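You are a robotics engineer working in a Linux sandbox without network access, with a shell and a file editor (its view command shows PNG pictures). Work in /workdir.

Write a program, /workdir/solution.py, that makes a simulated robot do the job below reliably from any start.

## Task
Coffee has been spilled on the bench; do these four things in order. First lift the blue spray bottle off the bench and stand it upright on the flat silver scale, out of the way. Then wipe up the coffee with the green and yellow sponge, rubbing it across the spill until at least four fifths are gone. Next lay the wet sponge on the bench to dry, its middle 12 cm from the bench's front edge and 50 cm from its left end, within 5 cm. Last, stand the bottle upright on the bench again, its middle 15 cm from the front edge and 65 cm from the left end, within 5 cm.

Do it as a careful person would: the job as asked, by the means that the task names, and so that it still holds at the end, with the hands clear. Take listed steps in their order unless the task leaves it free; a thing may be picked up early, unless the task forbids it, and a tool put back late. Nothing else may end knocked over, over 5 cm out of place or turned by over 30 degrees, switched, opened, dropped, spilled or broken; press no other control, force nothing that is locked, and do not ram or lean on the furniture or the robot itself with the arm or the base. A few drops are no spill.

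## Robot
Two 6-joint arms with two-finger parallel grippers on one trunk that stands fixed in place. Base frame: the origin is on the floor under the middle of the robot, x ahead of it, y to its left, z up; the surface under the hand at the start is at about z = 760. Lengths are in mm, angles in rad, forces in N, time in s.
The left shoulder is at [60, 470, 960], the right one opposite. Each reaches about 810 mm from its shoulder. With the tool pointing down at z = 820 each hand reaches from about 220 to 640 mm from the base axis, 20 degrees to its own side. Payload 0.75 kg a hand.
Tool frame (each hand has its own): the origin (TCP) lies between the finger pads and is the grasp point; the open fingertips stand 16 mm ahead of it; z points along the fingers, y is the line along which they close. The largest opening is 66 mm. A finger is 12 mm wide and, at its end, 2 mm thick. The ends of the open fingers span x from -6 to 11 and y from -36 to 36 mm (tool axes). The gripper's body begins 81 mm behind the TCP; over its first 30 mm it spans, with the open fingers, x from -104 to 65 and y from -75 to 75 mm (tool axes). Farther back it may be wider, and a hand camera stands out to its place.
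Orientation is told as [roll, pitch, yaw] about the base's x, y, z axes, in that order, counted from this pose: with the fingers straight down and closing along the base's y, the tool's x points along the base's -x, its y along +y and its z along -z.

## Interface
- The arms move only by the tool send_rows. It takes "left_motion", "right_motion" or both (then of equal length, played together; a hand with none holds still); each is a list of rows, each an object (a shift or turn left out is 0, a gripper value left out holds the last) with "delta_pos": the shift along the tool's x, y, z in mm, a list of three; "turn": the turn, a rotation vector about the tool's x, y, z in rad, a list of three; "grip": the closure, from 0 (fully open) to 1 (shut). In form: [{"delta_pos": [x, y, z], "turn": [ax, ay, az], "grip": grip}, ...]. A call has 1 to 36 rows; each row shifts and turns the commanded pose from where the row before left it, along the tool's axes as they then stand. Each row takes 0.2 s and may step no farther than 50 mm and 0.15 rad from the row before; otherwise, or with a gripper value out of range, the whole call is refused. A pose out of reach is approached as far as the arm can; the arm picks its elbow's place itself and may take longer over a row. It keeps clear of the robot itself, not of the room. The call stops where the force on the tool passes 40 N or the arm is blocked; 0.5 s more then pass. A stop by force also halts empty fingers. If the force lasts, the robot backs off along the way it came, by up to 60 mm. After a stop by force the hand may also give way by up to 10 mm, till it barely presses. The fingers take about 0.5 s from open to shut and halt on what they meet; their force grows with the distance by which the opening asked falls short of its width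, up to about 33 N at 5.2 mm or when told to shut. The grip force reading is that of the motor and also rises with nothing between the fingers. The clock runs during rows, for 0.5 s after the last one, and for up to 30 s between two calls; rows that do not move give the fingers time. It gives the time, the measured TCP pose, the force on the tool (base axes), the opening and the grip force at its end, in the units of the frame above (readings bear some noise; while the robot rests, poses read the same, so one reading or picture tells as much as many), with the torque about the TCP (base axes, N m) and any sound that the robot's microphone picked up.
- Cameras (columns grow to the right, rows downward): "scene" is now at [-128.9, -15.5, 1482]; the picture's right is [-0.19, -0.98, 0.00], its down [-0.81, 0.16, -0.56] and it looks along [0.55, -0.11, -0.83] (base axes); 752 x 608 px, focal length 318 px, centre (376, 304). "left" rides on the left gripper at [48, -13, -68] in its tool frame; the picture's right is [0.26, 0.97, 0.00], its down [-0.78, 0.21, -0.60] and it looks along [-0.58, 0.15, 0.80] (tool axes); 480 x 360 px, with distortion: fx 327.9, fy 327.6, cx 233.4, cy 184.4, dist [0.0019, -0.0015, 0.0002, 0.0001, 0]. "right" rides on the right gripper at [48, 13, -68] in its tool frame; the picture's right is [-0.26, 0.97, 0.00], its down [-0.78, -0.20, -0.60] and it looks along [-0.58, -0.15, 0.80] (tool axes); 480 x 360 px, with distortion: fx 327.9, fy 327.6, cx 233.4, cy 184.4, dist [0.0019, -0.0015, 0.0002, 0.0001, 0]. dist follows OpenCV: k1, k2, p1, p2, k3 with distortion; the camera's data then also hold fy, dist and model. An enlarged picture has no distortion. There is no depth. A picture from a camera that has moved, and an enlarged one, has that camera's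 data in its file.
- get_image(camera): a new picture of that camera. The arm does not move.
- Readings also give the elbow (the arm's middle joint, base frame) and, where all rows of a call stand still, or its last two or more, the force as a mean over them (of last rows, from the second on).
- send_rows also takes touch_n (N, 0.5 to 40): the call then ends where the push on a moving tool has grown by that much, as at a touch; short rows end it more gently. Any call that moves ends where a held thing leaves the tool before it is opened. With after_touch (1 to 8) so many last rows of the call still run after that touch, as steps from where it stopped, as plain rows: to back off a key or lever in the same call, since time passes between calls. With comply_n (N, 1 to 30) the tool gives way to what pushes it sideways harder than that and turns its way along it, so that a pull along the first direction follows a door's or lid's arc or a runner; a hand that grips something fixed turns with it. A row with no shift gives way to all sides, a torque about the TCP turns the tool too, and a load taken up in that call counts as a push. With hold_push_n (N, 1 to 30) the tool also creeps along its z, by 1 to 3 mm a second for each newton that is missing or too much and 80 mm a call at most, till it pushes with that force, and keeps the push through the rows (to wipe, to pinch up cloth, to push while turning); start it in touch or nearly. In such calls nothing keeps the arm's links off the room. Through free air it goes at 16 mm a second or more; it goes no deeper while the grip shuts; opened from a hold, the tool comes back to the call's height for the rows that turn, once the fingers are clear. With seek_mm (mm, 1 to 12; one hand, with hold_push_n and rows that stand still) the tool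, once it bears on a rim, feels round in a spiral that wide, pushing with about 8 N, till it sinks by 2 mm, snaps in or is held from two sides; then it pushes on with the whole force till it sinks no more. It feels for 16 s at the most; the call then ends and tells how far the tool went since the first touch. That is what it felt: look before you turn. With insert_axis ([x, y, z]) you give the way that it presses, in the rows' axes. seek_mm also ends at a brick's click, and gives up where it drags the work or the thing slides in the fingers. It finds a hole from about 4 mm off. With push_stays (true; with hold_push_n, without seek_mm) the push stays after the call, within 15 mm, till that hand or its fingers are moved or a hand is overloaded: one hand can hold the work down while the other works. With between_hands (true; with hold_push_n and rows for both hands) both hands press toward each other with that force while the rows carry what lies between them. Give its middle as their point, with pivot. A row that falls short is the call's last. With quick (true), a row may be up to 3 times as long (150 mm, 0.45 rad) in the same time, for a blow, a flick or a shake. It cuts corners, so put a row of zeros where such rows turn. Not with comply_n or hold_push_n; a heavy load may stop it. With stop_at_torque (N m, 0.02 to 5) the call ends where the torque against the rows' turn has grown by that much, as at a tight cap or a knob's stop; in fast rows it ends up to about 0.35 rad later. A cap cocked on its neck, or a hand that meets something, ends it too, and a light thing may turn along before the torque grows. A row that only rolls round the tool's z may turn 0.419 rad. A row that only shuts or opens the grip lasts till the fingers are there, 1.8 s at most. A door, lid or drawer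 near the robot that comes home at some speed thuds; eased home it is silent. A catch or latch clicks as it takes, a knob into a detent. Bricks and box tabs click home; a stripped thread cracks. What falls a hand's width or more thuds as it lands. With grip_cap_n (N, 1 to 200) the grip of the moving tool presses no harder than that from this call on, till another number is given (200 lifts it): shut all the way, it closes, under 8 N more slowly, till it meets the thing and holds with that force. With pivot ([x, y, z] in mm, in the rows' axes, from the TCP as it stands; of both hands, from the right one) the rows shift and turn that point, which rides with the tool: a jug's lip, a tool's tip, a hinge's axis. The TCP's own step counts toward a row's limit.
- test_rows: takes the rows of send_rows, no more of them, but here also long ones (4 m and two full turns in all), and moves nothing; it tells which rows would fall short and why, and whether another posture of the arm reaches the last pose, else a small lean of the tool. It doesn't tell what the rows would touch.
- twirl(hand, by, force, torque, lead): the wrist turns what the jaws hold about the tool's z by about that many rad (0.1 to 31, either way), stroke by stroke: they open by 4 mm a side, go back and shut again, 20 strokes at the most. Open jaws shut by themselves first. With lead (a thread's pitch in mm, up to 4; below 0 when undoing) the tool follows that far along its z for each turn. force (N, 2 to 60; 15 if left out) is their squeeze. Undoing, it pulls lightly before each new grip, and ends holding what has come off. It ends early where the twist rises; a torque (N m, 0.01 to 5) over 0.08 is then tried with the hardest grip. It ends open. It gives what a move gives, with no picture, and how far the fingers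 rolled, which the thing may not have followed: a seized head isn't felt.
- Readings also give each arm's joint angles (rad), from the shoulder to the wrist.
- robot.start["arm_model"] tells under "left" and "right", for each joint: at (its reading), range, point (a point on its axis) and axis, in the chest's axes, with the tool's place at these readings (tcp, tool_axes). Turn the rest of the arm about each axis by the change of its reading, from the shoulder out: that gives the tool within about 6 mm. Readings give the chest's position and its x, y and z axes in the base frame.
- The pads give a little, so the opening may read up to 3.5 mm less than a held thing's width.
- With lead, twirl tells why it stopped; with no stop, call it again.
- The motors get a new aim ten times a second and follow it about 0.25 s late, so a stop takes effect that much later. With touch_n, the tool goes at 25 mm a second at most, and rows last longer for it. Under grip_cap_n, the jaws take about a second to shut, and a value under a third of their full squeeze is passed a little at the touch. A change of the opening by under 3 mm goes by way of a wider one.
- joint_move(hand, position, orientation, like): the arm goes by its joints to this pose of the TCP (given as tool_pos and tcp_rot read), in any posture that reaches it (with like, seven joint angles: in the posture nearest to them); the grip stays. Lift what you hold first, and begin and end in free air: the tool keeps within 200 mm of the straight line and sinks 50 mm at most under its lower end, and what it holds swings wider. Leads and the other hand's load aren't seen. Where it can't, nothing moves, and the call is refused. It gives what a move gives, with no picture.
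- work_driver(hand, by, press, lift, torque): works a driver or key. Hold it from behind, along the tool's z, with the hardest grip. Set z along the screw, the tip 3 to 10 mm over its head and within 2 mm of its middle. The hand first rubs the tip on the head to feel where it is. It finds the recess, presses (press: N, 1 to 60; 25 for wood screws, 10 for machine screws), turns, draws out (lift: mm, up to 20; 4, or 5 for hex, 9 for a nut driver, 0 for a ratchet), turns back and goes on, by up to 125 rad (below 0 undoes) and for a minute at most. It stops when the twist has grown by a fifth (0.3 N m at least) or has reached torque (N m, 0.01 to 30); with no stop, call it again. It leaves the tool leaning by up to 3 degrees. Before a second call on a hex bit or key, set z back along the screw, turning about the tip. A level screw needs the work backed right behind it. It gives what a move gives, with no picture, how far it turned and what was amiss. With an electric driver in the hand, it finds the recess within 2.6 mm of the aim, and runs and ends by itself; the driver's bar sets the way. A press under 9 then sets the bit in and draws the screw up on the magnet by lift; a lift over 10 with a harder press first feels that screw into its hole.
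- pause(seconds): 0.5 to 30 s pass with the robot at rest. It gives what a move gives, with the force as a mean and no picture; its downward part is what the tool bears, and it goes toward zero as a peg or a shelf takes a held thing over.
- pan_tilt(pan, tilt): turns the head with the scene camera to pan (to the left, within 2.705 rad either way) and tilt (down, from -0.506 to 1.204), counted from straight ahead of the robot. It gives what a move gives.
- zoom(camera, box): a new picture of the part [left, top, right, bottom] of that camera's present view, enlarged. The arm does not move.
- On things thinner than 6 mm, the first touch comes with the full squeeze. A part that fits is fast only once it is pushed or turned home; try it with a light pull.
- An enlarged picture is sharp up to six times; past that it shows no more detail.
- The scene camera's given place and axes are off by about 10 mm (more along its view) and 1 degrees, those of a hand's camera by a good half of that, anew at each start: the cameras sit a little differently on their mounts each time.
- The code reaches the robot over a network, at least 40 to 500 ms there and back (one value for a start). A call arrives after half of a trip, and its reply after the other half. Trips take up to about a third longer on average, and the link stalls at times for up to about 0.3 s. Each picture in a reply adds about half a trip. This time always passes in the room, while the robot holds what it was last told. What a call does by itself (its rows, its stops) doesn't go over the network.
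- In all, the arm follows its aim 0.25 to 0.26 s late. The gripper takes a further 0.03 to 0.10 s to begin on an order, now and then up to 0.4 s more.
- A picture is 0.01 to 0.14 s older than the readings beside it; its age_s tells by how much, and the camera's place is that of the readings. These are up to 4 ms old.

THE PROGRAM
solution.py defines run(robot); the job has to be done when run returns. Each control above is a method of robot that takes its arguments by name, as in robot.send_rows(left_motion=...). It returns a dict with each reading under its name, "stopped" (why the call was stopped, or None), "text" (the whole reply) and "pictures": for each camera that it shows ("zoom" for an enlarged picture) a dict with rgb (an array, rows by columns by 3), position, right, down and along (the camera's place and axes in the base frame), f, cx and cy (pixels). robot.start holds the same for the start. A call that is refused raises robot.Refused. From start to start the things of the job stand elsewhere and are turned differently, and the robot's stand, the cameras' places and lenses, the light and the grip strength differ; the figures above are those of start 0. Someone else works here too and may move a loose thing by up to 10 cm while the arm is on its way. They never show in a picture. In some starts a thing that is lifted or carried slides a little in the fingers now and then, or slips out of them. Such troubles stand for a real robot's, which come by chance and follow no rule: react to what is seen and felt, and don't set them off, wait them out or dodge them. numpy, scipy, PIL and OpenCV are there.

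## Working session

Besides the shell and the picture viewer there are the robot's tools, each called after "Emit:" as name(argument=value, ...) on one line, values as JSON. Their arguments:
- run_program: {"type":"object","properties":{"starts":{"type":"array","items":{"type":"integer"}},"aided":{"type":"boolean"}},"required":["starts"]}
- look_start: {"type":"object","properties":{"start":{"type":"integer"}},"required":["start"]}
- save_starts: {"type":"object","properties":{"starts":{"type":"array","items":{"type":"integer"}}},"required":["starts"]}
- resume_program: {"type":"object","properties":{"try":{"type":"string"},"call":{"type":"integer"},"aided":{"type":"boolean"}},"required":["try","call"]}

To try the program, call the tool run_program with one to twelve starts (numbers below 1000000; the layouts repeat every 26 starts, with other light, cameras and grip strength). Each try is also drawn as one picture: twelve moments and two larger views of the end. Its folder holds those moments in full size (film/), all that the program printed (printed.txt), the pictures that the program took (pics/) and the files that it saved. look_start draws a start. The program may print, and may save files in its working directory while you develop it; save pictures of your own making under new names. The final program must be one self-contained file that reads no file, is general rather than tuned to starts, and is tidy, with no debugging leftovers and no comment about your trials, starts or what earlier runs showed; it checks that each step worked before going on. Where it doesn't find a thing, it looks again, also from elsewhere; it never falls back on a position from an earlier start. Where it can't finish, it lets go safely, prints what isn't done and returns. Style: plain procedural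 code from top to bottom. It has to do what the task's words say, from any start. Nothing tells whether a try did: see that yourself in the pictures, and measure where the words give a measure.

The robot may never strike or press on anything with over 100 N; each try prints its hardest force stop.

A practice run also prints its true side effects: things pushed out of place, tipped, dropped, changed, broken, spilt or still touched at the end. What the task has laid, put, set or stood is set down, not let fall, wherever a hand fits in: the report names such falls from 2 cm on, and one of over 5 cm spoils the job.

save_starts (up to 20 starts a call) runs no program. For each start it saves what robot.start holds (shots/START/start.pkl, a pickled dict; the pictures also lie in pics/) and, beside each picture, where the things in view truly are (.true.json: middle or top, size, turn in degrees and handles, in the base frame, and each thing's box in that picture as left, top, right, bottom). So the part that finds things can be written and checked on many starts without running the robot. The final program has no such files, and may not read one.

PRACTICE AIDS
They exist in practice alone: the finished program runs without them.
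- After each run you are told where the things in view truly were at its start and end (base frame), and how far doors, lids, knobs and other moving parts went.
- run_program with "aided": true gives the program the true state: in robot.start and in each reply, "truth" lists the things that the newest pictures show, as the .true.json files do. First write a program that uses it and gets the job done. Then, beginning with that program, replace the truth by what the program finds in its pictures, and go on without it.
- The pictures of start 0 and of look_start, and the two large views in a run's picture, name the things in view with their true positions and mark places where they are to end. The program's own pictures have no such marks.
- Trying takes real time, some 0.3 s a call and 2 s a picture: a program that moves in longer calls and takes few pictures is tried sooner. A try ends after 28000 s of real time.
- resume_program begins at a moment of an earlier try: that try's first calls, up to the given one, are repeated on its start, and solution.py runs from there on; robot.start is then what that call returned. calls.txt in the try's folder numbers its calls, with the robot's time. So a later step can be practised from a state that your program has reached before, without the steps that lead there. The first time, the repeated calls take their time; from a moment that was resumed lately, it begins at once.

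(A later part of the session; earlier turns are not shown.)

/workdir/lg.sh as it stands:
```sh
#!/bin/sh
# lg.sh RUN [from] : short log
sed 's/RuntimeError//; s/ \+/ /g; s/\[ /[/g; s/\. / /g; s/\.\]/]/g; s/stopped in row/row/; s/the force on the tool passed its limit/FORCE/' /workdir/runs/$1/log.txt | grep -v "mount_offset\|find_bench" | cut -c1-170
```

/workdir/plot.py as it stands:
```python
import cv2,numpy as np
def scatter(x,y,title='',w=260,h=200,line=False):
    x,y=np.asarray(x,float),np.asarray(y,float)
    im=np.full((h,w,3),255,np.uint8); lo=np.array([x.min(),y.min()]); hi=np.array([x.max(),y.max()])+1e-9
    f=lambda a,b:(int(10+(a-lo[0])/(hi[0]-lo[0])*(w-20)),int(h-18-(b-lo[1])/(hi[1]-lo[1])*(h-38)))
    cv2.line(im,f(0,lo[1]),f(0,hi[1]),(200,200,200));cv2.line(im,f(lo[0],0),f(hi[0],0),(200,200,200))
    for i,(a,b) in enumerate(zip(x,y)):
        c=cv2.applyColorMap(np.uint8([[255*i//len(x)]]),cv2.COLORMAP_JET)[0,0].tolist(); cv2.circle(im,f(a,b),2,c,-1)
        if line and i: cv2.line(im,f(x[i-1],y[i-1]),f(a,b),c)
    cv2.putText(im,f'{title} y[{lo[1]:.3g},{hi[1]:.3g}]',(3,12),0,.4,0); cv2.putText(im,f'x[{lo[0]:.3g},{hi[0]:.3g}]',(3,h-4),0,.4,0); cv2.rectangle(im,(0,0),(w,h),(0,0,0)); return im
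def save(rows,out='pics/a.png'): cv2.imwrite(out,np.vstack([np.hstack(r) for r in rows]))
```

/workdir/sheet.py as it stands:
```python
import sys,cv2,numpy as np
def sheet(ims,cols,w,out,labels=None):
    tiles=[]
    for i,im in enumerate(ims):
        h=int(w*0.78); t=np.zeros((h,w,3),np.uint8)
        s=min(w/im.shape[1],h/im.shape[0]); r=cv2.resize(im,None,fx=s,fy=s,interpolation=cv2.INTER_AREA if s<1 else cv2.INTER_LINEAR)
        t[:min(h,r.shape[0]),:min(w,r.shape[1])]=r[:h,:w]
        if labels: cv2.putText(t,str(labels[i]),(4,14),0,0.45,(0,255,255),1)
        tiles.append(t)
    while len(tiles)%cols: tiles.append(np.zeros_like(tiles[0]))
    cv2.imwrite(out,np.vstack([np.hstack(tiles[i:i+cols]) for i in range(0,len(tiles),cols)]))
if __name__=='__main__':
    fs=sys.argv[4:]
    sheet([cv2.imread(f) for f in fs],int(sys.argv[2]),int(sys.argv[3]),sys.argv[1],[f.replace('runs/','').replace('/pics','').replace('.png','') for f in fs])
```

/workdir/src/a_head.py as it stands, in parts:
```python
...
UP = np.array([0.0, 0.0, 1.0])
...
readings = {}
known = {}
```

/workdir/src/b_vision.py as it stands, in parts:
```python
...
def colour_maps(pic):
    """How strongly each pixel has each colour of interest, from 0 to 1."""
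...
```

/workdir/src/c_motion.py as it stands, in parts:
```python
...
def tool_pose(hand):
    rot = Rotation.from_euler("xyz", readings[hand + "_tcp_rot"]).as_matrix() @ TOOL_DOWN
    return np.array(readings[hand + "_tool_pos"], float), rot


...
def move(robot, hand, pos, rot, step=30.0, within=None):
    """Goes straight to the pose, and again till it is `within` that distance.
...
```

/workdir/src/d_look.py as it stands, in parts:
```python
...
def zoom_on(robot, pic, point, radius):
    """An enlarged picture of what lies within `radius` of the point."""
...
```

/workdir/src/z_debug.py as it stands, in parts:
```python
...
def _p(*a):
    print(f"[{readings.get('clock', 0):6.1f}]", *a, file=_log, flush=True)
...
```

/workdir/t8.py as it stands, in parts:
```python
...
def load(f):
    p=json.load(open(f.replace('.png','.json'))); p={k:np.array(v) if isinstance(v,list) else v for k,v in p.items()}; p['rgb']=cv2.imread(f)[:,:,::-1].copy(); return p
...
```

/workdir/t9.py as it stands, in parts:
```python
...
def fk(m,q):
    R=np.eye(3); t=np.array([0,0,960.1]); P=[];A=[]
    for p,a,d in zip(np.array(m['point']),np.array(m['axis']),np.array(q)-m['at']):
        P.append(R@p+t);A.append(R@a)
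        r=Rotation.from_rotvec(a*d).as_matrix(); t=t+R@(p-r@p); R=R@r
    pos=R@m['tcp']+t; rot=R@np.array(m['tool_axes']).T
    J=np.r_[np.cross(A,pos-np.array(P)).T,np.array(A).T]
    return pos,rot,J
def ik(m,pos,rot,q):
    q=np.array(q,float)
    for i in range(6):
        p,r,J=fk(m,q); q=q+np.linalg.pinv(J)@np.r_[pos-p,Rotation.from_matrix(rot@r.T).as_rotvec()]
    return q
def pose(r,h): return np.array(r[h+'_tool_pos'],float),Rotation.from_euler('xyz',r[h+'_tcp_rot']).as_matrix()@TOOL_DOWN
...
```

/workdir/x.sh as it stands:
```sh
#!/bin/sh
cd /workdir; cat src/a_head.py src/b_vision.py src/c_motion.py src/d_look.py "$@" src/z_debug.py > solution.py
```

View /workdir/pics/a.png

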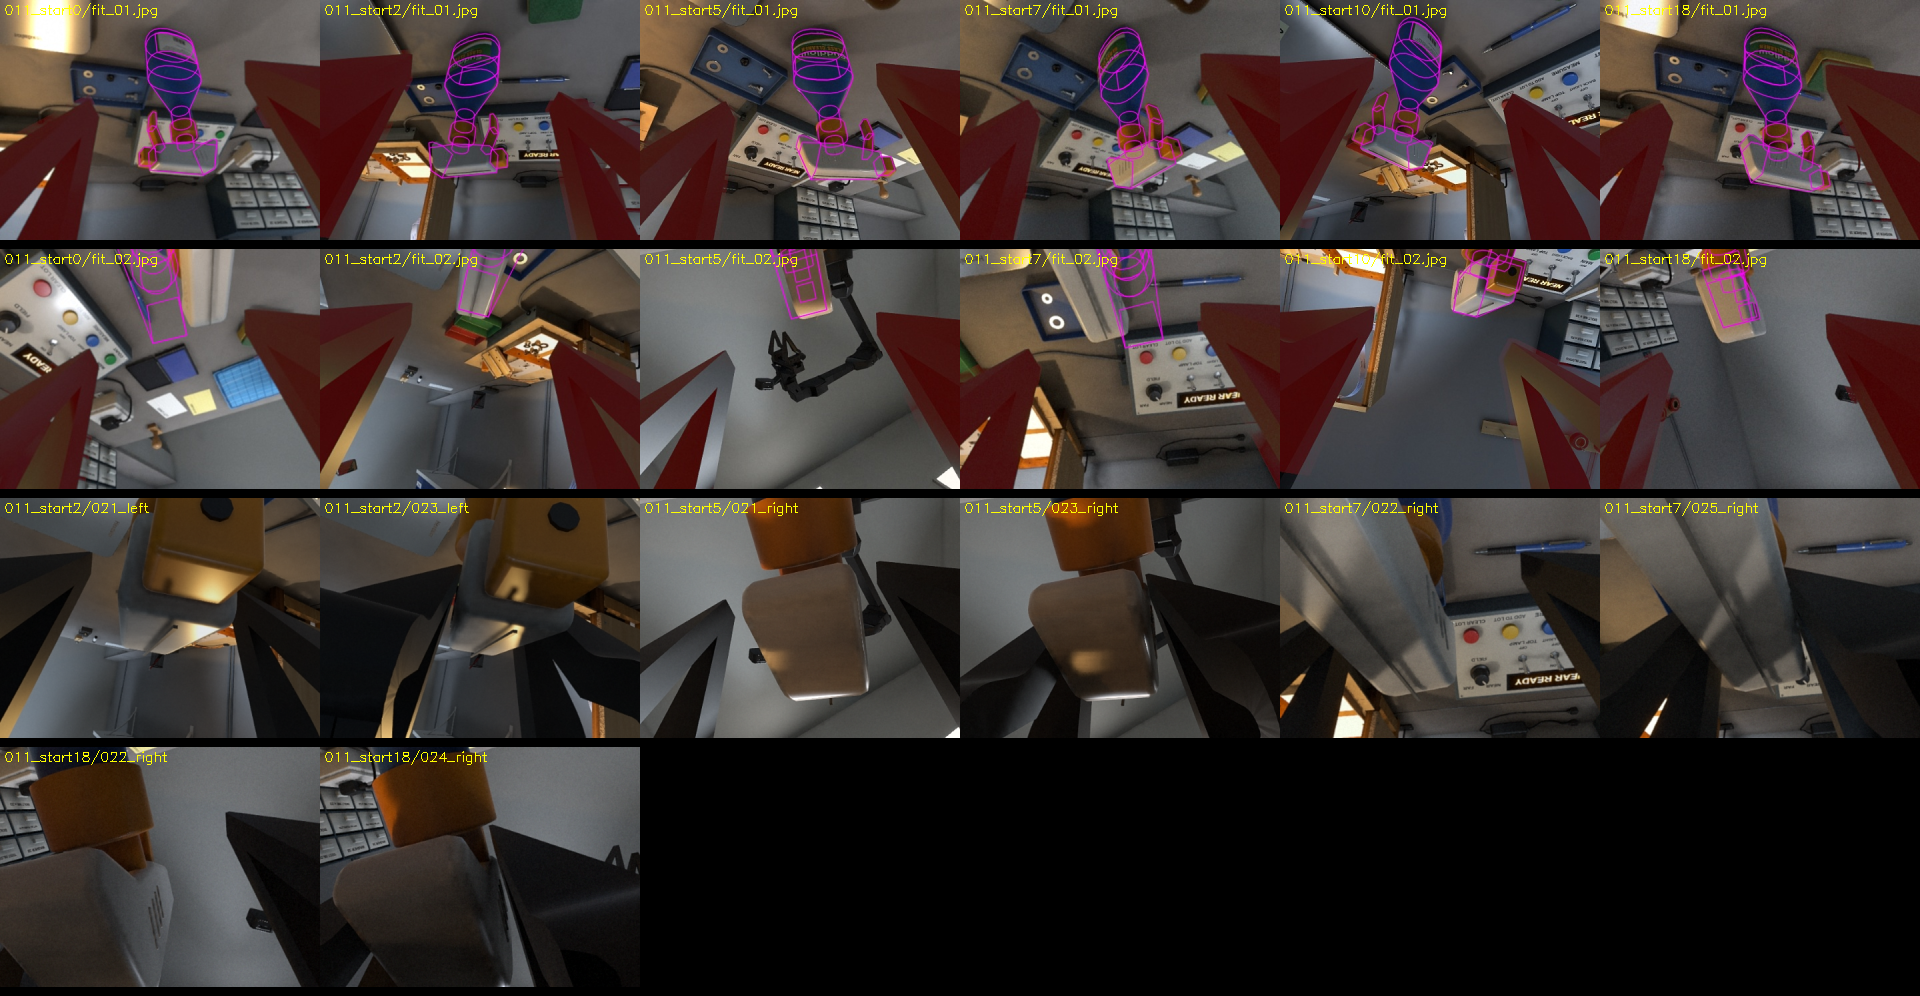

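```bash
cd /workdir && tail -4 runs/011_start10/calls.txt; cat > t13.py <<'E'
from t9 import *
rows_=[]
for run in ('008_start0','008_start5'):
    M,log=pickle.load(open(f'runs/{run}/log.pkl','rb')); m=M['left']
    cp,cr=pose(log[0][2],'left'); E=[];T=[];T2=[];JJ=[];W=[]
    for h,rows,r in log:
        if h=='right': continue
        for row in rows or []:
            cp=cp+cr@np.array(row.get('delta_pos',[0,0,0])); cr=cr@Rotation.from_rotvec(row.get('turn',[0,0,0])).as_matrix()
        q=ik(m,*pose(r,'left'),r['left_joint angles']); E.append(ik(m,cp,cr,q)-q); J=fk(m,q)[2]
        F=np.array(r['left_wrist_force']); T.append(J[:3].T@F/1000); JJ.append(J); W.append(np.r_[F,r['left_wrist_torque']])
        w=pose(r,'left'); Jw=J[:3]+np.cross(J[3:].T,-200*w[1][:,2]).T; T2.append(Jw.T@F/1000)
    E,T,T2=map(np.array,(E,T,T2))
    rows_.append([scatter(E[1:,j]*1000,X[1:,j],f'j{j} {n}') for n,X in(('tcp',T),('wrist',T2)) for j in (0,1,3)])
save(rows_)
E
python3 t13.py
```

```text
12 25.4 s get_image
13 28.9 s send_rows
14 30.5 s send_rows
15 31.6 s send_rows
```

View /workdir/pics/a.png

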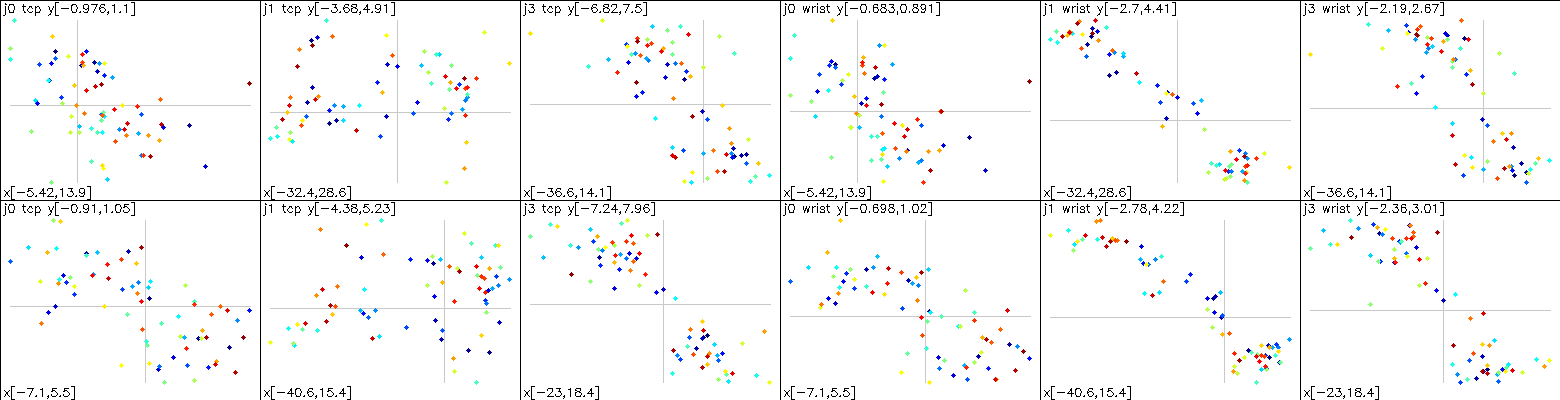

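```bash
cd /workdir/runs && python3 ../sheet.py ../pics/b.png 5 384 011_start10/film/1[01]* 011_start18/film/{08,09,10,11}* 011_start18/pics/*scene.png 011_start7/fit_0[5-9].jpg 011_start5/pics/0[5-9]*zoom.png; cd ..; ./lg.sh 011_start7 | tail -12;  ./lg.sh 011_start5 | tail -30
```

```text
[56.2] find_spill -> <(3337, 3) mean [307.3 -98.5 760 ]> 
[56.2] find_sponge -> ([365 90.3 760 ], <yaw 30.7 z [0 0]>) fit4 q [94.7 57.7] err [-4 -0.7 0 ]
[56.2] plan_grip -> (right, 0.00, 0.56, 0.46) 
[67.6] move r at [289.5 44.3 1042.8] err [0.2 -1.2 -7.2] rot 1.6 F [-6 -22 -7] op 66.0
[70.4] move r at [290.3 45.3 854.5] err [1 -0.2 -7.2] rot 1.0 F [0 5 6] op 66.0
[70.4] measure -> ([374.1 102.2 763.4], <yaw 32.0 z [1.5 2.3]>) in tool [-55.3 6.7 103.2] fit5 q [76.3 67.4] err [5.1 11.2 3.4]
[75.0] move r at [370.8 99.8 822.2] err [-3.3 -2.4 -13.2] rot 1.1 F [-12 -26 1] op 66.0
[75.0] measure -> ([369.9 94 763.4], <yaw 31.3 z [2.2 -0.8]>) in tool [16.3 -3.6 21.8] fit6 q [93.9 0 ] err [0.9 3 3.4]
[76.9] move r at [367.6 90.4 797 ] err [-2.3 -3.6 -20.4] rot 2.0 F [12 28 -7] op 66.0
[76.9] measure -> ([335.1 70 762.9], <yaw 30.9 z [2.2 -1.7]>) in tool [34.6 -0.6 -16.8] fit7 q [91.8 0 ] err [-34.9 -18 2.9]
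[79.3] move r at [338.8 67.9 818.9] err [3.7 -2.1 2 ] rot 0.3 F [10 22 -7] op 66.0
[79.3] measure RAISED ('the thing is not where the hand expected it') fit8 q [90 50.4] 
[72.0] measure -> ([382.3 274.6 759.1], <yaw 63.3 z [-0 -0.4]>) in tool [-37.1 -11.1 104 ] fit5 q [98.9 21.2] err [-1.7 3.6 -0.9]
[74.9] move l at [380.5 276.1 825 ] err [-1.8 1.5 -6.1] rot 0.8 F [4 -1 6] op 66.1
[74.9] measure -> ([383 272.3 760.3], <yaw 63.1 z [-0.1 -1.7]>) in tool [-0.1 4.5 32.7] fit6 q [99.4 0 ] err [-1 1.3 0.3]
[76.9] move l at [380.6 273.6 808.7] err [-2.4 1.3 -5.6] rot 0.9 F [-11 7 4] op 66.1
[76.9] measure -> ([383.5 272.3 760.5], <yaw 63.0 z [0.2 -1.7]>) in tool [0.9 3.6 16.1] fit7 q [99.5 0 ] err [-0.5 1.3 0.5]
[79.0] move l at [381.7 272.8 809.7] err [-1.8 0.5 -4.8] rot 0.9 F [-5 3 -8] op 66.1
[79.0] measure -> ([383.2 272.3 760.2], <yaw 63.0 z [0.1 -1.7]>) in tool [0.9 2.1 17.4] fit8 q [99.6 0 ] err [-0.8 1.3 0.2]
[81.3] move l at [382.8 272 811.9] err [-0.4 -0.3 -2.3] rot 0.1 F [13 -8 -5] op 66.1
[81.3] measure -> ([383.1 272 760.2], <yaw 63.0 z [0 -1.7]>) in tool [1 0.6 19.7] fit9 q [99.5 0 ] err [-0.9 1 0.2]
[83.3] move l at [384 272 789.9] err [0.9 -0 2.7] rot 0.6 F [1 -2 8] op 66.1
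[83.3] measure -> ([382.5 270 760.2], <yaw 61.0 z [0 -1.7]>) in tool [-2.6 -0.5 -2.2] fit10 q [98.7 0 ] err [0.5 -2 -3.8]
[86.3] set_grip -> 45.80 [383.4 272.7 788.1] 5.0
[88.6] move l at [384 273.5 815 ] err [0.6 0.8 -1.1] rot 0.3 F [-0 2 -8] op 35.3
[92.9] move l at [358.6 -2.3 815.7] err [2.9 2.3 -0.4] rot 0.9 F [-14 23 0] op 32.2
[94.3] move l at [357.6 -5.7 799.7] err [1.9 -1.1 3.6] rot 0.4 F [3 -4 8] op 32.5
[95.4] move l at [357.1 -5.5 794.7] err [1.4 -0.9 2.6] rot 0.4 F [5 -6 8] op 32.5
[96.4] move l at [356.6 -4.8 790.2] err [0.9 -0.2 2.1] rot 0.5 F [1 2 11] op 32.5
[97.5] move l at [356.2 -4.6 788.5] err [0.5 0 3.4] rot 0.4 F [-2 4 12] op 32.5
[100.1] move l at [273.2 -2.8 783.3] err [7.5 1.8 -1.8] rot 0.5 F [14 -16 4] op 29.0
[102.8] move l at [333 -14.3 785.8] err [-22.7 -9.7 0.7] rot 1.8 F [-19 19 14] op 28.7
[104.9] move l at [337 -7.6 795.8] err [4 6.7 -18 ] rot 1.9 F [-5 3 -4] op 28.3
[108.3] move l at [342.1 201.3 819.1] err [4.1 -0.2 3 ] rot 0.8 F [10 -11 -6] op 24.5
[108.3] coffee_near -> [] 
[109.8] move l at [341.6 164.1 820.5] err [3.6 2.6 4.4] rot 0.5 F [-10 11 0] op 24.5
[112.1] move l at [342.9 159.9 794.5] err [4.9 -1.6 6.4] rot 1.5 F [6 -2 11] op 24.1
[113.4] set_grip -> 66.10 [335.7 158.5 790.4] 0.1
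[115.0] move l at [337.2 162.9 846.9] err [1.1 2.1 -5.5] rot 0.3 F [-2 2 -10] op 66.1
[117.9] move l at [337 163.8 1049.9] err [-0.2 0.9 -0.1] rot 0.6 F [-0 2 -10] op 66.1
[123.2] move l at [308.8 452.8 1072.8] err [-1.2 2.8 2.8] rot 1.3 F [12 -2 4] op 66.1
[131.5] find_sponge RAISED ('the sponge was not found') fit11 q [21.6 3.6] 
```

View /workdir/pics/b.png

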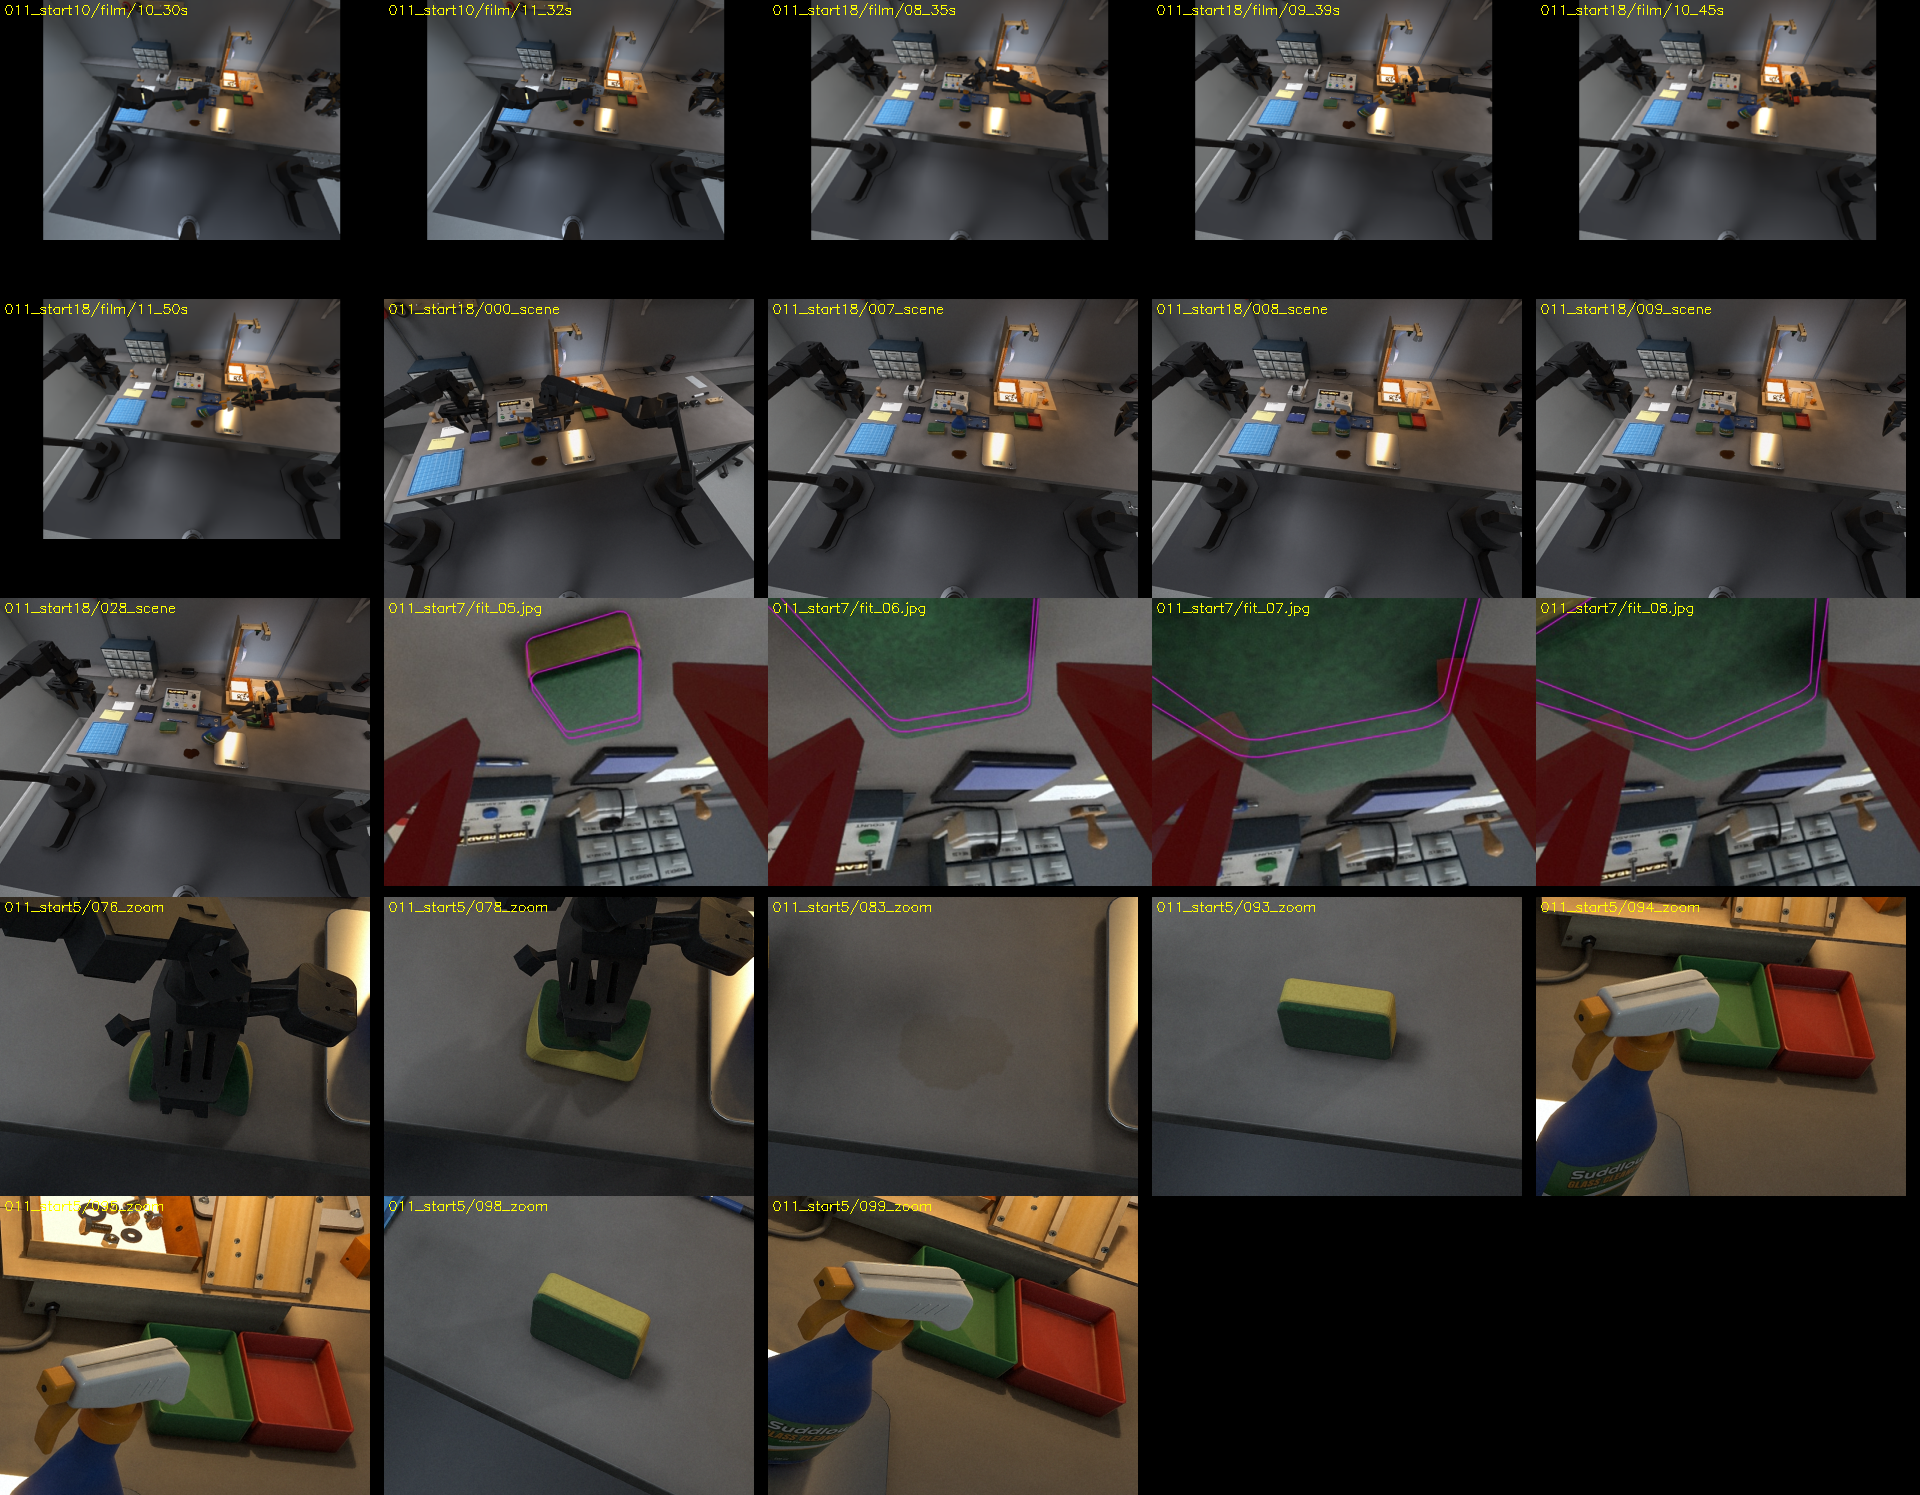

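```bash
cd /workdir && python3 - <<'E'
import cv2,numpy as np,glob
from sheet import sheet
ims=[]
for f in sorted(glob.glob('runs/011_start18/film/*'))[6:10]+['runs/011_start18/pics/028_scene.png']:
    im=cv2.imread(f); s=im.shape[1]/752; print(f,im.shape); ims.append(im[int(170*s):int(350*s),int(350*s):int(570*s)])
ims.append(cv2.imread('runs/011_start0/fit_01.jpg')[20:290,150:400])
from t8 import *
p=load(sorted(glob.glob('runs/011_start0/pics/0[1-9]*_right.png'))[0]); m=colour_maps(p)
ims.append(p['rgb'][20:290,150:400,::-1]); ims.append(np.uint8(np.dstack([m['blue or green'],0*m['blue'],m['orange']])*255)[20:290,150:400])
sheet(ims,4,480,'pics/a.png')
E
for s in 5 7; do grep -h measure runs/011_start$s/log.txt | head -2 | cut -c1-160; done
```

```text
runs/011_start18/film/06_25s.png (400, 640, 3)
runs/011_start18/film/07_30s.png (400, 640, 3)
runs/011_start18/film/08_35s.png (400, 640, 3)
runs/011_start18/film/09_39s.png (400, 640, 3)
runs/011_start18/pics/028_scene.png (608, 752, 3)
[  18.2] measure -> ([432.8  -7.8 759.5], <yaw 118.9 z [ 1.5 -0.4]>) in tool [-128.3    7.8   91.5] fit1 q [84.1 69.2] err [8.7 0.6 0.1]
[  24.5] measure RAISED RuntimeError('the thing is not where the hand expected it') fit2 q [0. 0.] 
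[  20.7] measure -> ([ 448.2 -110.4  756.3], <yaw -173.2 z [0.7 1.6]>) in tool [-145.5  -13.2  104.4] fit1 q [93.6 76.2] err [10.8 10.6 -3.1]
[  25.1] measure RAISED RuntimeError('the thing is not where the hand expected it') fit2 q [0. 0.] 
```

View /workdir/pics/a.png

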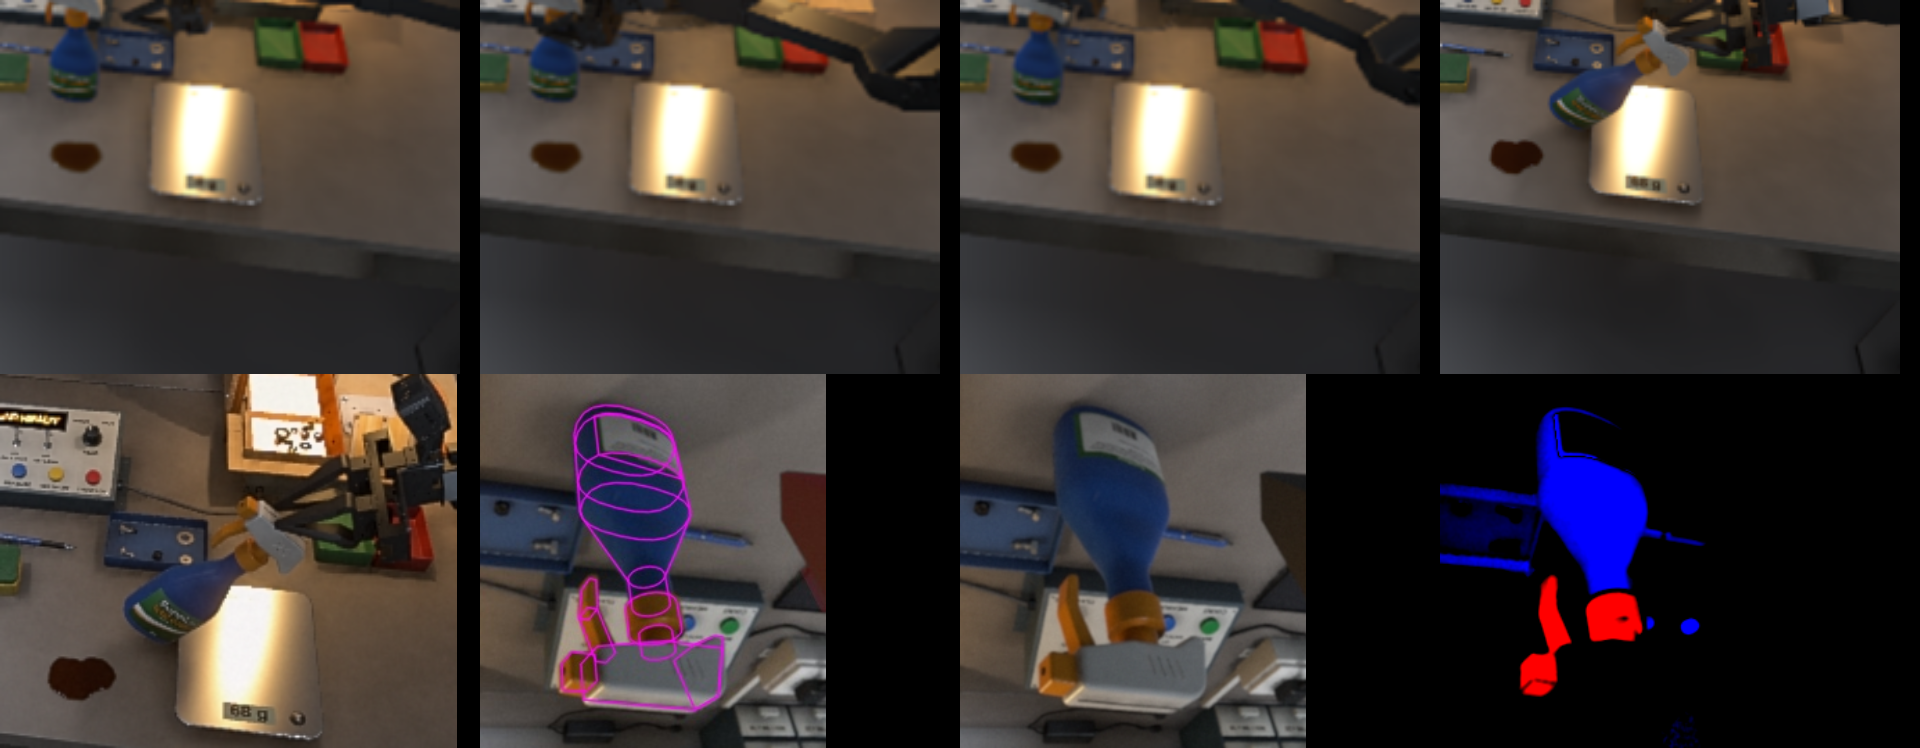

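```bash
cd /workdir && sed -n 20,30p runs/011_start18/calls.txt | tr '\n' ';'; cat > exp/e4.py <<'E'
import pickle
def snap(robot, pic, tag):
    z = zoom_on(robot, pic, tool_pose("right")[0] - 80 * UP, 170)
    cv2.imwrite(f"snap_{len(known.setdefault('snaps', [])):02d}_{tag}.jpg", z["rgb"][:, :, ::-1]); known['snaps'].append(0)
    _p("SNAP", tag, tool_pose("right")[0], _truth.get("glass cleaner bottle"))
def run(robot):
    readings.update(START)
    known["arms"] = START["arm_model"]
    readings.update(robot.pause(seconds=0.5))
    pic = robot.get_image(camera="scene")["pictures"]["scene"]
    snap(robot, pic, "grip")
    hand = "right"
    held, tool = tool_pose(hand)
    for dz in (10, 20, 42):
        move(robot, hand, held + dz * UP, tool, 10.0); snap(robot, pic, dz)
    for k in (0.1, 0.25):
        move(robot, hand, held + (-60 * k, -216 * k, 42), tool, 20.0); snap(robot, pic, k)
E
python3 - <<'E'
import pickle
s=pickle.load(open('/workdir/shots/18/start.pkl','rb'))
open('/workdir/exp/st.py','w').write("START = "+repr({k:v for k,v in s.items() if k not in('pictures','text')})+"\n")
E
./x.sh exp/st.py exp/e4.py
```

```text
20 33.4 s get_image;21 35.4 s send_rows;22 39.4 s send_rows;23 39.4 s get_image;24 40.8 s send_rows;25 41.8 s send_rows;26 42.8 s send_rows;27 43.8 s send_rows;28 44.7 s send_rows;29 45.7 s send_rows;30 46.7 s send_rows;
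```

Emit:
resume_program(try="011_start18", call=21, aided=true)

```text
start 18: the program crashed; ended at 42 s after 10 calls; force stops 1, the hardest at 40 N; side effects: spray is still touched; sponge was laid on the spill, not wiped over it; picture: runs/012_start18/film.png
truly, at the start (base frame, mm): glass cleaner bottle middle [494.0, 76.0, 872.0], turned -96.0 degrees; flat digital scale pan top [428.0, -150.0, 778.0], turned -90.0 degrees; bench sponge middle [505.0, 197.0, 776.0]; bench front top [460.0, -300.0, 760.0], turned -90.0 degrees; glass cleaner bottle trigger middle [497.0, 107.0, 940.0], turned to -0.0 degrees (shut 0.0, open 20.0); flat digital scale middle [410.0, -150.0, 769.0], turned -90.0 degrees; flat digital scale tare button middle [324.0, -205.0, 779.0], slid to -0.0 (shut 0.0, open 2.0); black hex nut middle [570.0, -33.0, 767.0], turned -70.0 degrees; undersize washer middle [569.0, -72.0, 765.0], turned -90.0 degrees; thin hex bolt middle [566.0, 8.0, 768.0], turned -12.0 degrees; blue goods tray middle [590.0, -30.0, 771.0], turned -90.0 degrees; pen middle [575.0, 150.0, 765.0], turned -94.0 degrees; large washer middle [610.0, -70.0, 765.0], turned -90.0 degrees; ink pad middle [578.0, 360.0, 767.0], turned -90.0 degrees; long hex bolt middle [610.0, 10.0, 769.0], turned 10.0 degrees; count key middle [675.0, 231.0, 804.0], slid to -0.0 (shut 0.0, open 4.0)
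truly, at the end (base frame, mm): glass cleaner bottle middle [489.0, 69.0, 893.0], turned -97.0 degrees; flat digital scale pan top [428.0, -150.0, 778.0], turned -90.0 degrees; bench sponge middle [505.0, 197.0, 776.0]; bench front top [460.0, -300.0, 760.0], turned -90.0 degrees; glass cleaner bottle trigger middle [493.0, 99.0, 961.0], turned to -0.0 degrees (shut 0.0, open 20.0); thin hex bolt middle [566.0, 8.0, 768.0], turned -12.0 degrees; pen middle [575.0, 150.0, 765.0], turned -94.0 degrees; long hex bolt middle [610.0, 10.0, 769.0], turned 10.0 degrees; black hex nut middle [570.0, -33.0, 767.0], turned -70.0 degrees; add to lot key middle [675.0, 123.0, 804.0], slid to -0.0 (shut 0.0, open 4.0); blue goods tray middle [590.0, -30.0, 771.0], turned -90.0 degrees; undersize washer middle [569.0, -72.0, 765.0], turned -90.0 degrees; measure key middle [675.0, 177.0, 804.0], slid to -0.0 (shut 0.0, open 4.0); top lamp switch middle [725.0, 142.0, 832.0], turned to 22.0 degrees (shut -22.0, open 22.0); large washer middle [610.0, -70.0, 765.0], turned -90.0 degrees; field knob middle [739.0, 78.0, 828.0], turned to -35.0 degrees (shut -35.0, open 35.0)
truly, parts that move: glass cleaner bottle trigger turns from 0 (shut) to 20 (open) degrees: -0 at the start, -0 to -0 on the way, -0 at the end; flat digital scale tare button slides from 0 (shut) to 2 (open) mm: -0 at the start, -0 to -0 on the way, -0 at the end; count key slides from 0 (shut) to 4 (open) mm: -0 at the start, -0 to -0 on the way, -0 at the end; clear lot key slides from 0 (shut) to 4 (open) mm: -0 at the start, -0 to -0 on the way, -0 at the end; add to lot key slides from 0 (shut) to 4 (open) mm: -0 at the start, -0 to -0 on the way, -0 at the end; measure key slides from 0 (shut) to 4 (open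) mm: -0 at the start, -0 to -0 on the way, -0 at the end; top lamp switch turns from -22 (shut) to 22 (open) degrees: 22 at the start, 22 to 22 on the way, 22 at the end; field knob turns from -35 (shut) to 35 (open) degrees: -35 at the start, -35 to -35 on the way, -35 at the end
Traceback (most recent call last):
  File "solution.py", line 735, in run
    _run(_Spy(robot))
    ~~~~^^^^^^^^^^^^^
  File "solution.py", line 674, in run
    move(robot, hand, held + (-60 * k, -216 * k, 42), tool, 20.0); snap(robot, pic, k)
    ~~~~^^^^^^^^^^^^^^^^^^^^^^^^^^^^^^^^^^^^^^^^^^^^^^^^^^^^^^^^^
  File "solution.py", line 694, in g
    try: r = f(*a, **k)
             ~^^^^^^^^^
  File "solution.py", line 458, in move
    send(robot, hand, rows_through(aims))
    ~~~~^^^^^^^^^^^^^^^^^^^^^^^^^^^^^^^^^
  File "solution.py", line 442, in send
    raise RuntimeError(f"the {hand} arm was stopped: {readings['stopped']}")
RuntimeError: the right arm was stopped: stopped in row 2 (right hand): the force on the tool passed its limit at 40 N (the readings are from after the stop); the commanded pose is now the measured one
```

```bash
cd /workdir && cut -c1-260 runs/012_start18/log.txt; cd runs/012_start18; python3 ../../sheet.py ../../pics/a.png 4 480 snap*
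```

```text
[  36.4] SNAP grip [ 493.1   64.2 1005.1] {'name': 'glass cleaner bottle', 'centre': [487.0, 69.0, 873.0], 'size': [99.0, 52.0, 225.0], 'yaw': -97.0, 'tilt': 0, 'foot_top_z': [760.0, 985.0]}
[  37.6] move  r at [ 493.3   64.1 1007.8] err [ 0.2 -0.1 -7.3] rot 0.7 F [  1.   2. -17.] op 23.8
[  37.6] SNAP 10 [ 493.3   64.1 1007.8] {'name': 'glass cleaner bottle', 'centre': [487.0, 68.0, 875.0], 'size': [99.0, 52.0, 225.0], 'yaw': -97.0, 'tilt': 0, 'foot_top_z': [763.0, 988.0]}
[  38.9] move  r at [ 493.8   64.4 1014.2] err [  0.7   0.2 -10.9] rot 0.7 F [  7.   6. -18.] op 23.8
[  38.9] SNAP 20 [ 493.8   64.4 1014.2] {'name': 'glass cleaner bottle', 'centre': [487.0, 69.0, 882.0], 'size': [99.0, 52.0, 225.0], 'yaw': -97.0, 'tilt': 1, 'foot_top_z': [769.0, 994.0]}
[  40.6] move  r at [ 495.4   65.9 1033.1] err [  2.3   1.7 -14. ] rot 1.5 F [ 17.  14. -21.] op 23.8
[  40.6] SNAP 42 [ 495.4   65.9 1033.1] {'name': 'glass cleaner bottle', 'centre': [488.0, 70.0, 900.0], 'size': [99.0, 52.0, 225.0], 'yaw': -98.0, 'tilt': 1, 'foot_top_z': [787.0, 1014.0]}
[  41.6] move RAISED RuntimeError('the right arm was stopped: stopped in row 2 (right hand): the force on the tool passed its limit at 40 N (the readings are from after the stop); the commanded pose is now the measured one') 
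```

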